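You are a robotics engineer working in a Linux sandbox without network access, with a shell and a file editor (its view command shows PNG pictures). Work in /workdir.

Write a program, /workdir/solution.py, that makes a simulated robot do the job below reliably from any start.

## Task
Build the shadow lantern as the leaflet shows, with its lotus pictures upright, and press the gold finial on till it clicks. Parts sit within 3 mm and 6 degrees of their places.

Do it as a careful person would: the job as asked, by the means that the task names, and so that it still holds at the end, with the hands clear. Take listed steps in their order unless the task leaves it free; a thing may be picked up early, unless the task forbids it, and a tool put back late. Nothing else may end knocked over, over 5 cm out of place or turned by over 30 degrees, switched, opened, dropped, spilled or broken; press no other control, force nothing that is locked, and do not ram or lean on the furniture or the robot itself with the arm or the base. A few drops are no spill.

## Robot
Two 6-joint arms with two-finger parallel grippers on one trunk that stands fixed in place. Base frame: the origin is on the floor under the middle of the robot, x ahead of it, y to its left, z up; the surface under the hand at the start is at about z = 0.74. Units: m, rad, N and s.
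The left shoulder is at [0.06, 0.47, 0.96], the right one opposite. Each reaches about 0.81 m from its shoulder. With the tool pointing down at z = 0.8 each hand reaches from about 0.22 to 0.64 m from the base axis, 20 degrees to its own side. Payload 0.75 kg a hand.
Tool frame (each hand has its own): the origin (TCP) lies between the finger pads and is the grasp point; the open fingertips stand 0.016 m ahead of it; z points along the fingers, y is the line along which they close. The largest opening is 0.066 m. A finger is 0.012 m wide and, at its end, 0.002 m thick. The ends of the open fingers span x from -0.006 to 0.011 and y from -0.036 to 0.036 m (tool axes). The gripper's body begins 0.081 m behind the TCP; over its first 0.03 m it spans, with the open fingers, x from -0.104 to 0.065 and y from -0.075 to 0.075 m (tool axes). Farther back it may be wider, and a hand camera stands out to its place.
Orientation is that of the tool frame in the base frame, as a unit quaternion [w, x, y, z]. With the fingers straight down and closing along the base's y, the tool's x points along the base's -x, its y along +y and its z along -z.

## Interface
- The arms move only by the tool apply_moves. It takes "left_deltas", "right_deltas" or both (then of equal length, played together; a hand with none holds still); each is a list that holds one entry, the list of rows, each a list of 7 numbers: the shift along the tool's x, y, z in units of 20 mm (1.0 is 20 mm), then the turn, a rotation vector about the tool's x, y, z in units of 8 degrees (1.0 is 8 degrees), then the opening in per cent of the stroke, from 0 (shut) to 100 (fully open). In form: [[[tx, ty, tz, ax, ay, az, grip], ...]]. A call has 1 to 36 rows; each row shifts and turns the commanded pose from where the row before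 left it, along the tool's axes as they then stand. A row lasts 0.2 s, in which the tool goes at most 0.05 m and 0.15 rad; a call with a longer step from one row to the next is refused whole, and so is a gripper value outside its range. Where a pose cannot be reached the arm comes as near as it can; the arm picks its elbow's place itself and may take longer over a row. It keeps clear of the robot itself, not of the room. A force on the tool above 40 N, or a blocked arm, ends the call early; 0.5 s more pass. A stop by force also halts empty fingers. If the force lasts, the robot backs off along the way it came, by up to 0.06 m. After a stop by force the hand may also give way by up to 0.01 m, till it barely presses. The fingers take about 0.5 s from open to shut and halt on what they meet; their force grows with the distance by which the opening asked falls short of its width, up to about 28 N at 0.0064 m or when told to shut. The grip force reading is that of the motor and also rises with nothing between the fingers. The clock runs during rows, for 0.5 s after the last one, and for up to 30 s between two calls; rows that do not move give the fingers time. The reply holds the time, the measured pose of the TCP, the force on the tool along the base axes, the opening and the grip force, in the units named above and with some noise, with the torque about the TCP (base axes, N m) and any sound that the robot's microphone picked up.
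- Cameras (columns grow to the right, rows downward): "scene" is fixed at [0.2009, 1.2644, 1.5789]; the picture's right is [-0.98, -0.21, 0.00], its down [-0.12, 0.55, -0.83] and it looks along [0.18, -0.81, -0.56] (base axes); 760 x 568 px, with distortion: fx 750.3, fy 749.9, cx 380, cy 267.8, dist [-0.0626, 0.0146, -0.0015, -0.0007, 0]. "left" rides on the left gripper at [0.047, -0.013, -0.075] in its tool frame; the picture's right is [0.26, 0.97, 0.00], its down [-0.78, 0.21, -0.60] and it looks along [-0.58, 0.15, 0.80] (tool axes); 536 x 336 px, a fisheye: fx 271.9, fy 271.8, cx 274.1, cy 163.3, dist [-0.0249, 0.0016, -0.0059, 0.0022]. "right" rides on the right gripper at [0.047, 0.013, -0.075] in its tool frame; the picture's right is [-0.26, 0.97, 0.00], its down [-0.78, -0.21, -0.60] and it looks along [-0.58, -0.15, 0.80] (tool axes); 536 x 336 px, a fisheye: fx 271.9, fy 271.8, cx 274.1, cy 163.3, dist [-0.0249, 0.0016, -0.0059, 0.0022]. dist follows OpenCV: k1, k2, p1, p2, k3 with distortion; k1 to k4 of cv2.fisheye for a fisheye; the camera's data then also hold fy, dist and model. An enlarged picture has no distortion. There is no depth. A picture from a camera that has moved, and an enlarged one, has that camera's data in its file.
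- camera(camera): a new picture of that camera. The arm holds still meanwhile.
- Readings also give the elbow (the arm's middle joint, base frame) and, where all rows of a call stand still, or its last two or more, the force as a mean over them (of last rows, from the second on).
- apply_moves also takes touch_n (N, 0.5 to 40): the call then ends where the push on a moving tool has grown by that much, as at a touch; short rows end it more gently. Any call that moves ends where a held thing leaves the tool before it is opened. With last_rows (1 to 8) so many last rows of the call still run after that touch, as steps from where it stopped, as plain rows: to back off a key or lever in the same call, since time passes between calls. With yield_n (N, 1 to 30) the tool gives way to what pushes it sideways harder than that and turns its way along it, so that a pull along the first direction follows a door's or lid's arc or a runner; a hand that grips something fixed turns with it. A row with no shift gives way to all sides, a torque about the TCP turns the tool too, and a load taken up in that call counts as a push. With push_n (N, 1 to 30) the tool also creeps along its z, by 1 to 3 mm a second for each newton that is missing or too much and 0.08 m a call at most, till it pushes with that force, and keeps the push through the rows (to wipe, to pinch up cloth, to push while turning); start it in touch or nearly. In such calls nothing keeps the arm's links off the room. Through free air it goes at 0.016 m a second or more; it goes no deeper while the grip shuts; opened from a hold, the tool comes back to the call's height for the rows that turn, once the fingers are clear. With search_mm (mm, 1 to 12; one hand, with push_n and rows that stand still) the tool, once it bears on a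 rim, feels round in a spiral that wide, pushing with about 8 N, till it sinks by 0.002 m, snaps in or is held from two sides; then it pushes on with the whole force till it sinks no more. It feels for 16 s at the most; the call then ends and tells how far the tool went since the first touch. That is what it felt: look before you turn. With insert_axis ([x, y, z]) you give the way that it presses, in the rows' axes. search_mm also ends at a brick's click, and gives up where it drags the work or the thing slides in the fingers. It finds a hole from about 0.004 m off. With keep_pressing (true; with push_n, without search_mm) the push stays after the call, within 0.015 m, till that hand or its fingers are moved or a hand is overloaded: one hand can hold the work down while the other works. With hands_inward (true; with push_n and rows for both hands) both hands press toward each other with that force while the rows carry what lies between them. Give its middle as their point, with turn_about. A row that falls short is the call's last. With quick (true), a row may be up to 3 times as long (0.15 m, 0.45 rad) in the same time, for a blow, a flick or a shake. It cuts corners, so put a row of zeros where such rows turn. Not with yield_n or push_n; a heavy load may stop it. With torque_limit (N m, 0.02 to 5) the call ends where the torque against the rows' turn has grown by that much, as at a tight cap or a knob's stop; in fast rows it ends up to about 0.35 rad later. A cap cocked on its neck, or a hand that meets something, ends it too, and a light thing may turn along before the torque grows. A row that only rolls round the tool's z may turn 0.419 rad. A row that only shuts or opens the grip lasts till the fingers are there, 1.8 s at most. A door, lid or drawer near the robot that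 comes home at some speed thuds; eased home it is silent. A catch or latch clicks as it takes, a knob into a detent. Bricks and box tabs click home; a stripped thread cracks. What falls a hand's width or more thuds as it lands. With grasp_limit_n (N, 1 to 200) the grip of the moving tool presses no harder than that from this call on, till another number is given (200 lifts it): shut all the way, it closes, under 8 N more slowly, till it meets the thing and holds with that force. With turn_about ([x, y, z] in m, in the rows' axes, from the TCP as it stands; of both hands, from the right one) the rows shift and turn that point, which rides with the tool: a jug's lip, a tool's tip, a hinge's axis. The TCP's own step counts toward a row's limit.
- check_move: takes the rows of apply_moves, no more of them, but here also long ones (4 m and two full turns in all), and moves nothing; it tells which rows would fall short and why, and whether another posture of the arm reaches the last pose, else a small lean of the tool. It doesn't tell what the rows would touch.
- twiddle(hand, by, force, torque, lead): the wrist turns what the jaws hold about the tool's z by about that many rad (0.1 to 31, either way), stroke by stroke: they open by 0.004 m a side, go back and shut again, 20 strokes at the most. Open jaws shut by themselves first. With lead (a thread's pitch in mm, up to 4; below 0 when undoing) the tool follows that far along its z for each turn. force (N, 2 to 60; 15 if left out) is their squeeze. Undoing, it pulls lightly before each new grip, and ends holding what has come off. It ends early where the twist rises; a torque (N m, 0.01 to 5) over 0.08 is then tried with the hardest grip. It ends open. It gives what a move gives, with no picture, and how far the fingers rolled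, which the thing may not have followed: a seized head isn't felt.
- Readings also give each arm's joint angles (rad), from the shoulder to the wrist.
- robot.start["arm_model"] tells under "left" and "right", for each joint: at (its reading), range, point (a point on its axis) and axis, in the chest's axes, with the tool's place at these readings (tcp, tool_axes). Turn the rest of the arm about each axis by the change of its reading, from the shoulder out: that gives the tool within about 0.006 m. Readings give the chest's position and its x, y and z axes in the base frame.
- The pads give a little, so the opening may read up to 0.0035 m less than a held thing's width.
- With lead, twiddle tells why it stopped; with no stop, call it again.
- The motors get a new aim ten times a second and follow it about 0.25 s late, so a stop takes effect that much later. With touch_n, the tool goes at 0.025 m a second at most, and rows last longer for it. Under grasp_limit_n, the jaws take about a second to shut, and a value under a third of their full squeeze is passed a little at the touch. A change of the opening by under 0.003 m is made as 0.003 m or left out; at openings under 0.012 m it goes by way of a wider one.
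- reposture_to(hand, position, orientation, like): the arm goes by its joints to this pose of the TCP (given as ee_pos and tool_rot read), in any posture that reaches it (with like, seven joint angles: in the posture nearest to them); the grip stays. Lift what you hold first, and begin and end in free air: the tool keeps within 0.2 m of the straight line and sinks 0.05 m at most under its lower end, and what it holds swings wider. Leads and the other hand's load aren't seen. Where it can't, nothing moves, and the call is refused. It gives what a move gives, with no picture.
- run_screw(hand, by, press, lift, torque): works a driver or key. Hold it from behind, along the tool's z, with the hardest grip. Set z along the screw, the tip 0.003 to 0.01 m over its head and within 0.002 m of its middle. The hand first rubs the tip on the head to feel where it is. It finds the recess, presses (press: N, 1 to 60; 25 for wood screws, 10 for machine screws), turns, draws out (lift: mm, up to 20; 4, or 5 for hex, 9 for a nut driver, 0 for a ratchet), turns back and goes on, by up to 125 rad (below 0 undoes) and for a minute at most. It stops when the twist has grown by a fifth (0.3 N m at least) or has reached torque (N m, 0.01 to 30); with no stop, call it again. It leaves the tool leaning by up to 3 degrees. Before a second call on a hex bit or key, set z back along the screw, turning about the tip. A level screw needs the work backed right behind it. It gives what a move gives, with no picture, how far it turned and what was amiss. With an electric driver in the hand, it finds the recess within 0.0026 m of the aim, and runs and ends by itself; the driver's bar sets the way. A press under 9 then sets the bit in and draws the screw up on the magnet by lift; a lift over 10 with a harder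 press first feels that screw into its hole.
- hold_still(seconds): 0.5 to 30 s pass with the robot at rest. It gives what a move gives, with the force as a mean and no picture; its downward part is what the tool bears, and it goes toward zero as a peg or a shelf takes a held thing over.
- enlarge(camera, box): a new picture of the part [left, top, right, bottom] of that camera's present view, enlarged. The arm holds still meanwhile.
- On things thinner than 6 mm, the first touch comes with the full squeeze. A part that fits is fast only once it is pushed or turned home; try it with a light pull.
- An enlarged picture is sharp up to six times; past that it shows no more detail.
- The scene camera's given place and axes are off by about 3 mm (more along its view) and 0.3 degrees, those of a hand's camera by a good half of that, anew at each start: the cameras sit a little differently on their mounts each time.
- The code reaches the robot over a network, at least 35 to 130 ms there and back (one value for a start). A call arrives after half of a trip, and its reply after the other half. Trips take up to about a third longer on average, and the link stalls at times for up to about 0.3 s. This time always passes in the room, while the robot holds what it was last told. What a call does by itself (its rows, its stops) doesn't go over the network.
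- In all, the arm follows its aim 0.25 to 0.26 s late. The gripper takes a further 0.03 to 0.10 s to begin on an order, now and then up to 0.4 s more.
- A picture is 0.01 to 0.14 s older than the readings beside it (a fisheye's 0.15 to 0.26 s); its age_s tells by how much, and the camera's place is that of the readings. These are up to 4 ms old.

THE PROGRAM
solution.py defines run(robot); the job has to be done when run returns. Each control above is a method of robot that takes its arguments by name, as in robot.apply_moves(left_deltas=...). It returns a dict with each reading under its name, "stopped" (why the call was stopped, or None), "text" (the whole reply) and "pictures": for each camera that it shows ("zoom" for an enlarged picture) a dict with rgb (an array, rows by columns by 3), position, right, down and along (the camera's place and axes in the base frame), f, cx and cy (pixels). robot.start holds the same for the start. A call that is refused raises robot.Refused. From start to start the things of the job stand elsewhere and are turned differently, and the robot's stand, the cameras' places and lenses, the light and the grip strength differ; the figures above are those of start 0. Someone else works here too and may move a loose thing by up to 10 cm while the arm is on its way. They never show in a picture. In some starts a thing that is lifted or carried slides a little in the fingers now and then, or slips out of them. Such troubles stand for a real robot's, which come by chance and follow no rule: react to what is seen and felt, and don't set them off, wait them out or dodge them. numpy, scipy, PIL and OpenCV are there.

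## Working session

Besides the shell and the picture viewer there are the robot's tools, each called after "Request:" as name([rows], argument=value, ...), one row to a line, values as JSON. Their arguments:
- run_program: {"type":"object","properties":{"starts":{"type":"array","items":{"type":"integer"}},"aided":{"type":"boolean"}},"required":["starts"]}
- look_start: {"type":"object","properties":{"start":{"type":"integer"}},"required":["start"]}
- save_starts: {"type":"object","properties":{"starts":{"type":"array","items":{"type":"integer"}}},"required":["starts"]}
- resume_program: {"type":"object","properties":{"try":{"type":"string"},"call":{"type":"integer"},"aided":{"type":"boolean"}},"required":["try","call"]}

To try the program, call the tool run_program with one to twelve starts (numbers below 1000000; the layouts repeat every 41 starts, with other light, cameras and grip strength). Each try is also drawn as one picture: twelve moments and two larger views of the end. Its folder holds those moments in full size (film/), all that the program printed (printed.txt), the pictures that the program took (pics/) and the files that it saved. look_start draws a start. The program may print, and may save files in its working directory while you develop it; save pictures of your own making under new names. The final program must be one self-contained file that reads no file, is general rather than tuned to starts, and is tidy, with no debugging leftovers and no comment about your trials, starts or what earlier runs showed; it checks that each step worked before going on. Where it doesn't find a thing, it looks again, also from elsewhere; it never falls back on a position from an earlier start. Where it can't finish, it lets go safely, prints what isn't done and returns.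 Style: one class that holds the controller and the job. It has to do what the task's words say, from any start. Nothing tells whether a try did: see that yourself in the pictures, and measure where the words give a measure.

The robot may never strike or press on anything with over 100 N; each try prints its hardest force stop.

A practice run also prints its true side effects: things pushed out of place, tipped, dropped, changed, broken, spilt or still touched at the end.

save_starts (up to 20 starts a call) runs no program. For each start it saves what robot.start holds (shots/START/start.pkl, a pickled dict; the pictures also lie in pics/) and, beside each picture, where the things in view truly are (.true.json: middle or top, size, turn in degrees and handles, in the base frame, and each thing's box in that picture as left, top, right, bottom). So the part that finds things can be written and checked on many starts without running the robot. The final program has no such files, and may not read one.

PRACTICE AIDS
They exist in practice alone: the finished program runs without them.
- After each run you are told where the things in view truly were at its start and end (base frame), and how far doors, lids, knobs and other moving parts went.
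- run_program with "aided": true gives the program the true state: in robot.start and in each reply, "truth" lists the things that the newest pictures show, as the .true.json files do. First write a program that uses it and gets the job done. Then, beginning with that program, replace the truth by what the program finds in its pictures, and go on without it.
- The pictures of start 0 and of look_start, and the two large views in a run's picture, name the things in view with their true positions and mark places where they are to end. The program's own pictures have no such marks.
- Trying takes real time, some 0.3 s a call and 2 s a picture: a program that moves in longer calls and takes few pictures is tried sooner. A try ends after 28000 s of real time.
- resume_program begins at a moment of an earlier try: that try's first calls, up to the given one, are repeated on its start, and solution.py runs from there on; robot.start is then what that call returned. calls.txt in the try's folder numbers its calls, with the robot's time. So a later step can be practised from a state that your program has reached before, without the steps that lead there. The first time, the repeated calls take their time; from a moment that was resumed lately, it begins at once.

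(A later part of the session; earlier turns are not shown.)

```bash
cd /workdir && cat dev/hooks.py
```

```text
"""Development logging, wrapped round lantern.py without changing it."""
import functools, pickle, time, traceback, os
import numpy as np, cv2
import lantern as L
from lantern import world
np.set_printoptions(precision=1,suppress=True,linewidth=220)
LOG=open('log.txt' if '/runs/' in os.getcwd() else '/workdir/tmp/log.txt','a',buffering=1); T0=time.time(); DEPTH=[0]; STATE={'calls':0,'views':0,'robot_s':0}
def log(*a): print('%5.0f #%-3d'%(time.time()-T0,STATE['calls'])+' '*DEPTH[0],*a,file=LOG)
def brief(x):
    if isinstance(x,L.Record): return getattr(x,'name','rec')
    if isinstance(x,np.ndarray):
        if x.shape==(4,4): return 'T%s'%np.round(x[:3,3]*1e3,1)
        return str(np.round(x,2).tolist()) if x.size<=6 else 'a%s'%(x.shape,)
    if isinstance(x,(list,tuple)): return '['+','.join(map(brief,x))+']' if len(x)<5 else 'list%d'%len(x)
    if isinstance(x,dict): return 'dict'
    if isinstance(x,float): return '%.3g'%x
    return str(x)[:40]
def wrap(name,after=None,enter=False):
    f=getattr(L.LanternBuilder,name,None)
    if f is None: return
    @functools.wraps(f)
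    def g(self,*a,**k):
        t=time.process_time()
        if enter: log('>',name,*map(brief,a))
        DEPTH[0]+=1
        try: r=f(self,*a,**k)
        except Exception as e:
            DEPTH[0]-=1; log('!',name,type(e).__name__,e); raise
        DEPTH[0]-=1
        extra=after(self,r,*a,**k) if after else ''
        if extra is not None: log(name,*([] if enter else map(brief,a[:2])),'->',brief(r),extra,'cpu %.1f'%(time.process_time()-t) if time.process_time()-t>.5 else '')
        return r
    setattr(L.LanternBuilder,name,g)
SEEN={}
def watch(truth):
    for t in truth:
        if t['name']=='lantern base' or 'board' in t['name'] or 'leaflet' in t['name']:
            c=np.array(t['centre']); p=SEEN.setdefault(t['name'],(c,t['yaw']))
            if np.abs(c-p[0]).max()>.0035 or abs(t['yaw']-p[1])>2.5: log('MOVED',t['name'],(c-p[0])*1e3,t['yaw']-p[1]); SEEN[t['name']]=(c,t['yaw'])
class Spy:
    def __init__(s,robot): s.robot=robot; s.start=robot.start; s.Refused=robot.Refused; s.truth=robot.start.get('truth')
    def __getattr__(s,n):
        def f(**k):
            t=time.time(); r=getattr(s.robot,n)(**k); STATE['calls']+=1; STATE['robot_s']+=time.time()-t
            s.clock=r.get('clock',getattr(s,'clock',0))
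            if r.get('truth'): s.truth=r['truth']; watch(r['truth'])
            if n=='enlarge': s.picture=r['pictures']['zoom']; s.box=k['box']
            odd=[l for l in r['text'].split('\n') if not l.startswith(('clock','left','right','chest','stops so far'))]
            if n not in('enlarge','camera') and (odd or r['stopped']): log('TEXT',n,r['stopped'],' | '.join(odd)[:600])
            return r
        return f
def light(t): return (t.name,L.world(t),None if t.parent is None else t.parent.name)
def after_snap(self,v,arm,*a):
    i=STATE['views']; STATE['views']+=1; v.name='v%d'%i; p=self.robot.picture
    os.makedirs('v',exist_ok=True); cv2.imwrite('v/%03d.png'%i,p['rgb'][...,::-1])
    pickle.dump(dict(f=p['f'],cx=p['cx'],cy=p['cy'],pose=v.pose,arm=arm.name,call=STATE['calls'],truth=self.robot.truth,things=[light(t) for t in self.things],
        arms={a.name:dict(joints=a.joints,width=a.width,offsets=a.offsets,mount=a.mount) for a in self.arms}),open('v/%03d.pkl'%i,'wb'))
    return 'f %.0f'%p['f']
def after_follow(self,r,arm,path,*a,**k):
    MOVES.append((arm.name,arm.aim,arm.joints-arm.offsets,arm.rising,arm.offsets,np.array(path)[-6:],arm.load and arm.load.name,np.array(self.reply[arm.name+'_contact_force'])))
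    e=L.difference(arm.pose,L.forward(arm,arm.wish))*1e3
    return 'dq %s e %s w %.1f F %s'%((arm.joints-arm.wish)*1e3*(2*arm.rising-1),e[:3],arm.width*1e3,np.array(self.reply[arm.name+'_contact_force']))+' '+''.join('-+'[i] for i in arm.rising)
MOVES=[]
def after_adjust(self,r,s):
    pickle.dump((s,[a.given_mount for a in self.arms],self.base.pose,self.robot.start.get('truth')),open('sight.pkl','wb'))
    return 'base %s yaw %.1f '%(self.base.pose[:3,3]*1e3,np.degrees(np.arctan2(*self.base.pose[[1,0],0])))+' '.join('%s %s'%(a.offsets*1e3,L.difference(a.mount,a.given_mount)*1e3) for a in self.arms)
def after_calibrate(self,r):
    b=[t for t in self.robot.truth or [] if t['name']=='lantern base']
    save(self)
    return 'TRUE %s'%[(t['centre'],t['yaw']) for t in b]
wrap('enlarge',after_snap); wrap('follow',after_follow); wrap('adjust',after_adjust); wrap('calibrate',after_calibrate,True)
wrap('synchronise',lambda s,r,a:'aim-read %s'%((a.aim-a.joints+a.offsets)*1e3))
wrap('route',lambda s,r,*a,**k:None if r and len(r)==1 else '')
for n in('vantage','locate'): wrap(n)
wrap('overview',lambda s,r:'',True)
def pose_text(T): return '%s ax%s'%(np.round(T[:3,3]*1e3,1),np.round(np.degrees(T[:2,2]),1))
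def true_text(self,part):
    c=L.middle(part); ts=[t for t in self.robot.truth or [] if part.name[:-2] in t['name'] and 'board' not in t['name']]
    if not ts: return ''
    t=min(ts,key=lambda t:L.length(t['centre']-c)); return 'mine-true %s tilt %d'%((c-t['centre'])*1e3,t['tilt'])
def seated_text(self,part):
    T=self.robot.truth or []; b=[t for t in T if t['name']=='lantern base']; c=L.middle(part); ts=[t for t in T if part.name[:-2] in t['name'] and 'board' not in t['name']]
    if not b or not ts: return ''
    t=min(ts,key=lambda t:L.length(t['centre']-c)); return 'TRUEREL%s'%((np.array(t['centre'])-[*b[0]['centre'][:2],.74])@L.turn(2,np.radians(b[0]['yaw']))[:3,:3]*1e3)
def overlay(v,things,scene):
    im=v.image[...,::-1].copy()
    for e in L.matches([v],things,scene,L.MM):
        ok=(e.weights>.3)&(np.abs(e.offsets)<np.maximum(1,.4*L.MM*e.scale))
        for p,o,t in zip(e.pixels,ok,e.telling): cv2.circle(im,tuple(np.round(p*8).astype(int).tolist()),8,((0,255,0) if o else (255,0,255)) if t else ((255,255,0) if o else (128,0,128)),-1,cv2.LINE_AA,3)
    return im
_agree=L.agreement
def agreement(views,things,scene):
    r=_agree(views,things,scene); who=__import__('sys')._getframe(1).f_code.co_name
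    if who not in('locate','find_board'): log(' agree',things[0].name,'%.2f'%r,[v.name for v in views])
    if who!='find_board':
        os.makedirs('o',exist_ok=True); key=(views[-1].name,things[0].name,who)
        if r>BEST.get(key,-1):
            BEST[key]=r; cv2.imwrite('o/%s_%s_%s.jpg'%(views[-1].name,things[0].name.replace(' ',''),who),np.hstack([overlay(v,things,scene) for v in views[:4]]))
    return r
BEST={}; L.agreement=agreement
def way_text(s,w,*a): return 'cost %.1f %s %s tool z %s'%(w.cost,w.arm.name,'hand' if w.seat is None else w.seat.name,np.round(w.tool[:3,2],2).tolist())
wrap('plan',way_text)
wrap('examine',lambda s,r,part,*a:pose_text(world(part))+' '+true_text(s,part))
wrap('relocate',lambda s,r,t:pose_text(t.pose)+' yaw %.1f'%np.degrees(np.arctan2(*t.pose[[1,0],0]))); wrap('gather_sightings')
wrap('find_board',lambda s,r,v,k,*a:str([(t.name,pose_text(t.pose)) for t in s.things if t.name==k+' board'])); wrap('find_leaflet',lambda s,r,*a:s.things[-1].name+pose_text(s.things[-1].pose)); wrap('still_there'); wrap('lower'); wrap('will_be_hemmed_in')
wrap('grip',lambda s,r,arm,part:'w %.1f '%(arm.width*1e3)+pose_text(part.pose))
wrap('release',lambda s,r,arm:'w %.1f '%(arm.width*1e3))
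def after_sight(s,r,arm,seat,*a):
    t='inhand '+pose_text(arm.load.pose)
    if seat: t+=' rel '+pose_text(L.inverse(L.world(seat))@L.world(arm.load))+' base '+pose_text(s.base.pose)[:20]+' yaw %.2f'%np.degrees(np.arctan2(*s.base.pose[[1,0],0]))
    return t+' '+true_text(s,arm.load)
wrap('sight_load',after_sight)
wrap('wiggle',lambda s,r,arm:'push %.1f'%arm.push); wrap('settle',lambda s,r,arm,tool,tol,point=np.zeros(3),*a:'miss %s'%((L.apply(arm.pose,point)-L.apply(tool,point))[0]*1e3))
wrap('check_seat',lambda s,r,part,seat:'%s %s'%(seated_text(s,part),true_text(s,part)))
for n in('pick','place','hand_over','press','recover','search'): wrap(n,lambda *a:None,True)
wrap('take_stock',lambda s,r:save(s) or '',True); wrap('install',lambda s,r,seat:save(s) or '',True)
_print=print
L.print=lambda *a:(log('PRINT',*a),_print(*a))
def run(robot,job=None):
    import glob
    spy=Spy(robot); clock=robot.start['clock']; go=job or L.LanternBuilder.run
    if clock>0:
        f=min(sorted(glob.glob('/workdir/runs/*_start%s/ck/*_*.pkl'%os.getcwd().split('start')[-1]))[::-1],key=lambda f:abs(float(f.split('_')[-1][:-4])-clock)); log('clock',clock); b=restore(f,spy); log('resumed',f); go=job or resumed
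    else: b=L.LanternBuilder(spy)
    try: go(b)
    except Exception: log(traceback.format_exc()); print(traceback.format_exc()[-300:])
    pickle.dump(MOVES,open('moves.pkl','wb'))
    log('END',STATE,'cpu %.0f'%time.process_time(),'rss',__import__('resource').getrusage(0).ru_maxrss//1000)
def resumed(b):
    if any(p not in b.things and p.pose is None for p in b.parts): b.take_stock()
    b.build()
    for a in b.arms: b.park(a)

# checkpoints
def shared():
    m={}
    for k,v in vars(L).items():
        if isinstance(v,L.Record): m[k]=v
        elif isinstance(v,list) and v and isinstance(v[0],L.Record): m.update({'%s/%d'%(k,i):x for i,x in enumerate(v)})
        elif k=='KINDS': m.update({'K/'+n:x for n,x in v.items()})
    return m
def save(b,label=''):
    ids={id(v):k for k,v in shared().items()}
    class P(pickle.Pickler):
        def persistent_id(s,o): return ids.get(id(o))
    os.makedirs('ck',exist_ok=True)
    d={k:v for k,v in vars(b).items() if k not in('robot','reply')}; d['reply']={k:v for k,v in b.reply.items() if k!='pictures'}
    P(open('ck/%d_%.1f.pkl'%(STATE['calls'],b.robot.clock),'wb')).dump((d,dict(STATE),b.robot.truth)); log('CHECKPOINT',label)
def restore(f,robot):
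    m=shared()
    class U(pickle.Unpickler):
        def persistent_load(s,k): return m[k]
    d,st,tr=U(open(f,'rb')).load(); b=L.LanternBuilder.__new__(L.LanternBuilder); b.__dict__.update(d); b.robot=robot
    for a in b.arms:
        pass
    STATE.update(st); robot.truth=tr
    return b
```

```bash
cd /workdir && cat src/a_geometry.py
```

```text
"""Builds the shadow lantern with two arms, guided by the two hand cameras.

The arms are first calibrated on pictures of the lantern base and the table is surveyed. Each part is then
found by fitting a model to its edges, picked up, passed on where one grasp cannot do both ends of the trip,
lined up over its seat while the other hand watches, lowered, and checked.
"""
import re
from functools import lru_cache
from itertools import product
from types import SimpleNamespace as Record

import cv2
import numpy as np
from scipy.optimize import least_squares
from scipy.sparse.csgraph import dijkstra
from scipy.spatial import ConvexHull
from scipy.spatial.transform import Rotation

MM = 0.001
DEGREE = np.pi / 180
X, Y, Z = range(3)
RED, WOOD, WHITE, GOLD, DARK = range(5)
TABLE = 0.74
LAYER = TABLE + 0.065
STROKE = 0.066


# Poses: 4 x 4 matrices, singly or in batches.

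def shift(x=0.0, y=0.0, z=0.0):
    x, y, z = np.broadcast_arrays(x, y, z)
    pose = np.tile(np.eye(4), x.shape + (1, 1))
    pose[..., X, 3], pose[..., Y, 3], pose[..., Z, 3] = x, y, z
    return pose


def turn(axis, angle):
    i, j = (axis + 1) % 3, (axis + 2) % 3
    pose = np.tile(np.eye(4), np.shape(angle) + (1, 1))
    pose[..., i, i] = pose[..., j, j] = np.cos(angle)
    pose[..., j, i] = np.sin(angle)
    pose[..., i, j] = -np.sin(angle)
    return pose


def inverse(pose):
    result = pose.copy()
    result[..., :3, :3] = np.swapaxes(pose[..., :3, :3], -1, -2)
    result[..., :3, 3:] = -result[..., :3, :3] @ pose[..., :3, 3:]
    return result


def apply(pose, points):
    return np.atleast_2d(points) @ np.swapaxes(pose[..., :3, :3], -1, -2) + pose[..., None, :3, 3]


def nudged(pose, change):
    """The pose shifted by change[:3] and turned about its own origin by the rotation vector change[3:]."""
    result = pose.copy()
    result[:3, :3] = Rotation.from_rotvec(change[3:]).as_matrix() @ pose[:3, :3]
    result[:3, 3] += change[:3]
    return result


def difference(pose, other):
    """The change that nudges other onto pose."""
    rotation = Rotation.from_matrix(pose[..., :3, :3] @ np.swapaxes(other[..., :3, :3], -1, -2))
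    return np.concatenate([pose[..., :3, 3] - other[..., :3, 3], rotation.as_rotvec()], axis=-1)


def length(vectors):
    return np.linalg.norm(vectors, axis=-1)


def ramp(values, zero, one):
    return np.clip((values - zero) / (one - zero), 0, 1)


def disc(radius, step):
    """Level shifts on a grid, within a radius."""
    line = np.arange(-round(radius / step), round(radius / step) + 1) * step
    shifts = np.array(list(product(line, line, [0])))
    return shifts[length(shifts) <= radius + 1e-9]


# Shapes: unions of convex solids, given in millimetres.

def block(width, depth, bottom, top, x=0, y=0):
    return np.array(list(product((x - width / 2, x + width / 2), (y - depth / 2, y + depth / 2), (bottom, top))))


def circle(radius, z, x=0, y=0, sides=24):
    angles = (np.arange(sides) + 0.5) * 2 * np.pi / sides
    return np.column_stack([x + radius * np.cos(angles), y + radius * np.sin(angles), np.full(sides, z)])


def lathe(*profile, sides=24):
    return np.vstack([circle(radius, z, sides=sides) for radius, z in profile])


def square(*profile):
    return np.vstack([block(width, width, z, z)[::2] for width, z in profile])


def solid(corners, colour=None, spacing=6):
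    """A convex solid with its faces, its edges (matched in pictures if it has a colour) and points on them."""
    corners = np.asarray(corners, float) * MM
    hull = ConvexHull(corners)
    normals = hull.equations[:, :3]
    edges = np.array([[corners[face[k - 1]], corners[face[k - 2]], normals[i], normals[j], normals[i] + normals[j]]
                      for i, face in enumerate(hull.simplices) for k, j in enumerate(hull.neighbors[i])
                      if j > i and normals[i] @ normals[j] < 1 - 1e-6])
    points = np.vstack([np.linspace(a, b, int(length(b - a) / (spacing * MM)) + 2) for a, b in edges[:, :2]])
    points = points[np.unique(np.round(points / (2 * MM)), axis=0, return_index=True)[1]]
    return bounded(Record(planes=np.unique(hull.equations.round(6), axis=0), edges=edges, points=points,
                          corners=corners[hull.vertices], colour=colour))


def bounded(item):
    item.low, item.high = item.corners.min(0), item.corners.max(0)
    item.centre = (item.low + item.high) / 2
    item.radius = length(item.corners - item.centre).max()
    return item


def rim(points, sunk):
    """The edges round an opening, whose points run anticlockwise as seen from outside. If it shows a sunken patch,
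    that patch's border is only drawn where the opening's wall is out of sight."""
    ends = np.array(points) * MM, np.roll(points, 1, axis=0) * MM
    sides = (ends[0] - ends[1]) / length(ends[0] - ends[1])[:, None]
    normals = np.cross(np.roll(sides, 1, axis=0), sides)
    normals /= length(normals)[:, None]
    inward = np.cross(normals, sides)
    return np.stack([*ends, normals, *((0.4 * normals - inward, -inward) if sunk else (normals, inward))], axis=1)


def model(*solids, holes=(), marks=()):
    """A shape made of solids; holes are the rims of openings in its red faces, marks those of golden patches."""
    groups = [(item.edges, item.colour, False) for item in solids if item.colour is not None]
    groups += [(rim(points, False), RED, True) for points in holes] + [(rim(points, True), GOLD, True) for points in marks]
    return bounded(Record(solids=solids, corners=np.vstack([item.corners for item in solids]),
                          edges=np.reshape([edge for edges, _, _ in groups for edge in edges], (-1, 5, 3)),
                          colours=np.array([colour for edges, colour, _ in groups for _ in edges], int),
                          rims=np.array([is_rim for edges, _, is_rim in groups for _ in edges], bool)))


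def body(name, shape, pose=np.eye(4), parent=None):
    return Record(name=name, shape=shape, pose=pose, parent=parent)


def world(node, view=None):
    """The pose of a node in the base frame; with a view, as the hands stood when that was taken."""
    if node.parent is not None:
        return world(node.parent, view) @ node.pose
    return view.hands.get(node.name, node.pose) if view else node.pose


def rides_on(node, carrier):
    return node is carrier or (node.parent is not None and rides_on(node.parent, carrier))


def attach(node, parent):
    node.pose = world(node) if parent is None else inverse(world(parent)) @ world(node)
    node.parent = parent


CORNERS = [(55, 55), (55, -55), (-55, -55), (-55, 55)]
BASE = model(solid(block(155.4, 155.4, 0, 7.5), DARK), solid(block(147.8, 147.8, 7.5, 27.3), RED),
             solid(lathe((2, 27.3), (2, 118), sides=4)),
             holes=[circle(15.8, 27.3, x) for x in (-27, 27)] + [circle(11.9, 27.3, *xy, 4) for xy in CORNERS])
LIGHT = model(solid(lathe((14, 0), (15, 1), (15, 32.5), (14, 33.5)), WHITE),
              solid(lathe((2.6, 33.5), (4.3, 38), (0.8, 47), sides=12), GOLD))
DRUM = model(solid(lathe((29, 0), (29, 56)), WHITE), marks=[circle(28.1, 56)])
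POST = model(solid(square((13.3, 0), (16, 1.4), (16, 138.6), (13.3, 140)), RED),
             solid(lathe((3.65, 140), (3.65, 149), (1.2, 155), sides=12), WOOD))
PANEL = model(solid(block(100.5, 3.6, 0, 118.3), WOOD),
              marks=[[(side * x, side * 1.8, z) for x, z in ((43.2, 7), (-43.2, 7), (-43.2, 111.3), (43.2, 111.3))]
                     for side in (-1, 1)])
ROOF = model(solid(block(148, 148, 0, 6), RED), solid(square((92, 6), (26, 30)), RED),
             solid(lathe((11.5, 30), (11.5, 44)), RED),
             solid(lathe((3.6, 44), (3.6, 52), (2.6, 53), sides=12), WOOD),
             holes=[circle(4.8, 6, *xy, 12) for xy in CORNERS])
FINIAL = model(solid(lathe((9, 0), (9, 10.4), sides=20), GOLD),
               solid(lathe((9, 10.4), (11, 15.8), (11, 24), (5.5, 31.4), (1.6, 34), sides=20), GOLD))
LANTERN = model(solid(block(126, 126, 27, 147.5)), solid(block(148, 148, 147.5, 163)),
                solid(square((92, 153.5), (23, 180), (23, 191))))
BOARD = model(solid(block(260, 300, 0, 10), WOOD))
POST_SLOTS = list(product((-90, -30, 30, 90), [105]))
POST_RACK = model(solid(block(215, 34, 10, 26, 0, 105)))
PANEL_SLOTS = list(product((-66, 66), (41, 111)))
PANEL_RACK = model(*[solid(block(80, 25, 10, 26, *xy)) for xy in PANEL_SLOTS])
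LEAFLET = model(solid(np.vstack([block(420, 3, 0, 0, 0, -76), block(420, 3, 265, 265, 0, 76)]), WHITE),
                solid(np.vstack([block(400, 180, 0, 0, 0, 25), block(400, 1, 240, 240, 0, 70)])))
PLATFORM = body("platform", model(solid(block(600, 1250, 600, 835, -130), spacing=3000)))
FURNITURE = [body("table", model(solid(block(2000, 3000, 600, TABLE / MM, 500), spacing=3000))), PLATFORM,
             body("next table", model(solid(block(1000, 600, 600, 1020, 650, -940), spacing=3000))),
             *[body("shoulder", model(solid(block(300, 180, 835, 1000, 0, y), spacing=30))) for y in (-470, 470)]]
UPPER_ARM = model(solid(block(130, 100, 0, 340, 25), spacing=25))
FOREARM = model(solid(block(80, 90, -40, 320), spacing=20))
PALM = [solid(block(64, 152, -108, -70, -6), spacing=8), solid(block(56, 60, -200, -108, -8), spacing=12),
        solid(block(75, 42, -136, -90, -75.5), spacing=10), solid(block(39, 50, -92, -78, 45.5), spacing=10)]


@lru_cache(maxsize=None)
def fingers(narrow, wide):
    """The room that the fingers take at all openings from narrow to wide (whole millimetres)."""
    sections = [(16, 0, 11, 0, 2), (0, -9, 15, 0, 10), (-42, -32, 32, 4, 28), (-70, -26, 26, 6, 28)]
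    return model(*[solid([(x, side * y, z) for z, back, front, inner, outer in pair for x in (back, front)
                          for y in (narrow / 2 + inner, wide / 2 + outer)], spacing=5)
                   for side in (-1, 1) for pair in zip(sections, sections[1:])])


@lru_cache(maxsize=None)
def gripper(narrow, wide):
    return model(*fingers(narrow, wide).solids, *PALM)


# Distances and lines of sight.

def outside(item, points):
    return np.maximum(item.low - points, points - item.high).max(-1)


def distance(item, points, reach):
    """For each row of points, how near it comes to a solid (negative inside), counted up to reach."""
    gaps = np.minimum(outside(item, points), reach)
    near = gaps < reach
    gaps[near] = np.maximum(gaps[near], (points[near] @ item.planes[:, :3].T + item.planes[:, 3]).max(1))
    return np.minimum(gaps.min(1), reach)


def clearance(shape, poses, bodies, reach=0.03):
    """For each pose of a shape, its distance from the nearest of the bodies, counted up to reach."""
    gaps = np.full(len(poses), reach)
    for other in bodies:
        local = inverse(world(other)) @ poses
        close = np.flatnonzero(outside(other.shape, apply(local, shape.centre)[:, 0]) < shape.radius + reach)
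        for own in shape.solids if len(close) else ():
            corners = apply(local[close], own.corners)
            low, high = corners.min(1), corners.max(1)
            for item in other.shape.solids:
                near = close[(np.maximum(item.low - high, low - item.high).max(1) < gaps[close]) & (gaps[close] > 0)]
                if len(near):
                    there = distance(item, apply(local[near], own.points), reach)
                    back = distance(own, apply(inverse(local[near]), item.points), reach)
                    gaps[near] = np.minimum(gaps[near], np.minimum(there, back))
    return gaps


def hidden(eye, points, bodies):
    """Which of the points the bodies hide from the eye."""
    covered = np.zeros(len(points), bool)
    for other in bodies:
        local = inverse(world(other))
        start = apply(local, eye)[0]
        rays = apply(local, points) - start
        squares = (rays * rays).sum(1)

        def passing(item):
            along = np.clip(rays @ (item.centre - start) / squares, 0, 1)
            return np.flatnonzero(~covered & (length(start + rays * along[:, None] - item.centre) < item.radius))

        for item in other.shape.solids if len(passing(other.shape)) else ():
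            near = passing(item)
            slopes = rays[near] @ item.planes[:, :3].T
            steps = -(item.planes @ np.append(start, 1) + 1e-4) / np.where(np.abs(slopes) < 1e-12, 1e-12, slopes)
            covered[near] = (np.where(slopes < 0, steps, 0).max(1, initial=0)
                             < np.where(slopes >= 0, steps, 1).min(1, initial=1))
    return covered


# Kinematics. Joint angles are signed so that both arms share them; the wrist is always bent the same way.

UPPER, CRANK, HAND = 0.3, 0.06, 0.2
CRANK_ANGLE = np.arctan2(CRANK, UPPER)
LOWEST = np.array([-2.2, -1.5, 0.5, -2.95, 0.3, -2.95])
HIGHEST = np.array([2.2, 1.14, 2.6, 2.95, 2.0, 2.95])
HOME = np.array([0, -0.6, 1.85, 0, 1.6, 0])
FRICTION = np.array([6, 11, 8, 3, 3, 6]) * 1e-3
STIFFNESS = np.array([43, 265, 227, 78, 37, 10.4])


def links(arm, joints):
    """The poses of the upper arm, the forearm and the tool."""
    q = np.moveaxis(joints, -1, 0)
    upper = shift(*arm.shoulder) @ turn(Z, q[0]) @ turn(Y, q[1])
    fore = upper @ shift(CRANK, 0, UPPER) @ turn(Y, q[2]) @ turn(Z, q[3])
    return upper, fore, fore @ shift(z=UPPER) @ turn(Y, q[4]) @ turn(Z, q[5]) @ shift(z=HAND)


def forward(arm, joints):
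    return links(arm, joints)[2]


def solve(arm, tool):
    """The joint angles for a pose of the tool; out of reach, those of the stretched arm."""
    x, y, z = np.moveaxis(tool[..., :3, 3] - HAND * tool[..., :3, Z] - arm.shoulder, -1, 0)
    upper = np.hypot(CRANK, UPPER)
    bend = np.arccos(np.clip((x * x + y * y + z * z - upper ** 2 - UPPER ** 2) / (2 * upper * UPPER), -1, 1))
    waist = np.arctan2(y, x)
    lean = np.arctan2(np.hypot(x, y), z) - np.arctan2(UPPER * np.sin(bend), upper + UPPER * np.cos(bend))
    rest = turn(Y, -lean - bend) @ turn(Z, -waist) @ tool
    return np.stack([waist, lean - CRANK_ANGLE, bend + CRANK_ANGLE, np.arctan2(rest[..., Y, Z], rest[..., X, Z]),
                     np.arccos(np.clip(rest[..., Z, Z], -1, 1)), np.arctan2(rest[..., Z, Y], -rest[..., Z, X])], -1)


def strain(joints):
    """How awkward a posture is: infinite beyond the working range, growing towards its ends."""
    room = np.minimum(joints - LOWEST, HIGHEST - joints)
    cost = ramp(room, 0.35, 0) ** 2 @ [1, 1, 2, 1, 2, 1] + 0.15 * np.abs(joints[..., [3, 5]]).sum(-1)
    return np.where(room.min(-1) > 0, cost, np.inf)


def sag(joints):
    """How far the arm's weight turns each joint beyond its aim."""
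    angles = joints[1] + CRANK_ANGLE, joints[1] + joints[2], joints[3], joints[4]
    (upper, slope, roll, wrist), (_, level, straight, ahead) = np.sin(angles), np.cos(angles)
    elbow = 9 * slope + 2.6 * (slope * ahead + level * straight * wrist)
    return 1e-3 * np.array([0, 21 * upper + 0.9 * elbow, elbow, -9 * slope * roll * wrist,
                            4.4 * (level * wrist + slope * straight * ahead), 0])


def yielding(arm, joints, point, forces):
    """For each force, the change of the joints' aims by which a point of the tool pushes with it."""
    places = apply(forward(arm, joints + 1e-4 * np.eye(7, 6, -1)), point)[:, 0]
    return forces @ (places[1:] - places[0]).T / 1e-4 / STIFFNESS


def between(start, end):
    """Closely spaced postures on the straight way from start to end."""
    return np.linspace(start, end, int((np.abs(end - start) * [1, 1, 1, 0.5, 0.5, 0.3]).max() / 0.025) + 2)


def rows_needed(tools):
    """How many rows each step between the poses takes at full speed."""
    steps = difference(tools[1:], tools[:-1])
    return np.maximum(length(steps[:, :3]) / 0.046, length(steps[:, 3:]) / 0.14)


def paced(arm, start, end):
    """One posture a row on the straight way from start to end, starting and stopping gently."""
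    postures = between(start, end)
    times = np.append(0, np.cumsum(rows_needed(forward(arm, postures))))
    progress = np.cumsum([0.4, *np.ones(int(times[-1] * 1.05)), 0.45, 0.15, 0])
    shares = np.interp(progress / progress[-1] * times[-1], times, np.linspace(0, 1, len(times)))
    return start + np.outer(shares, end - start)
```

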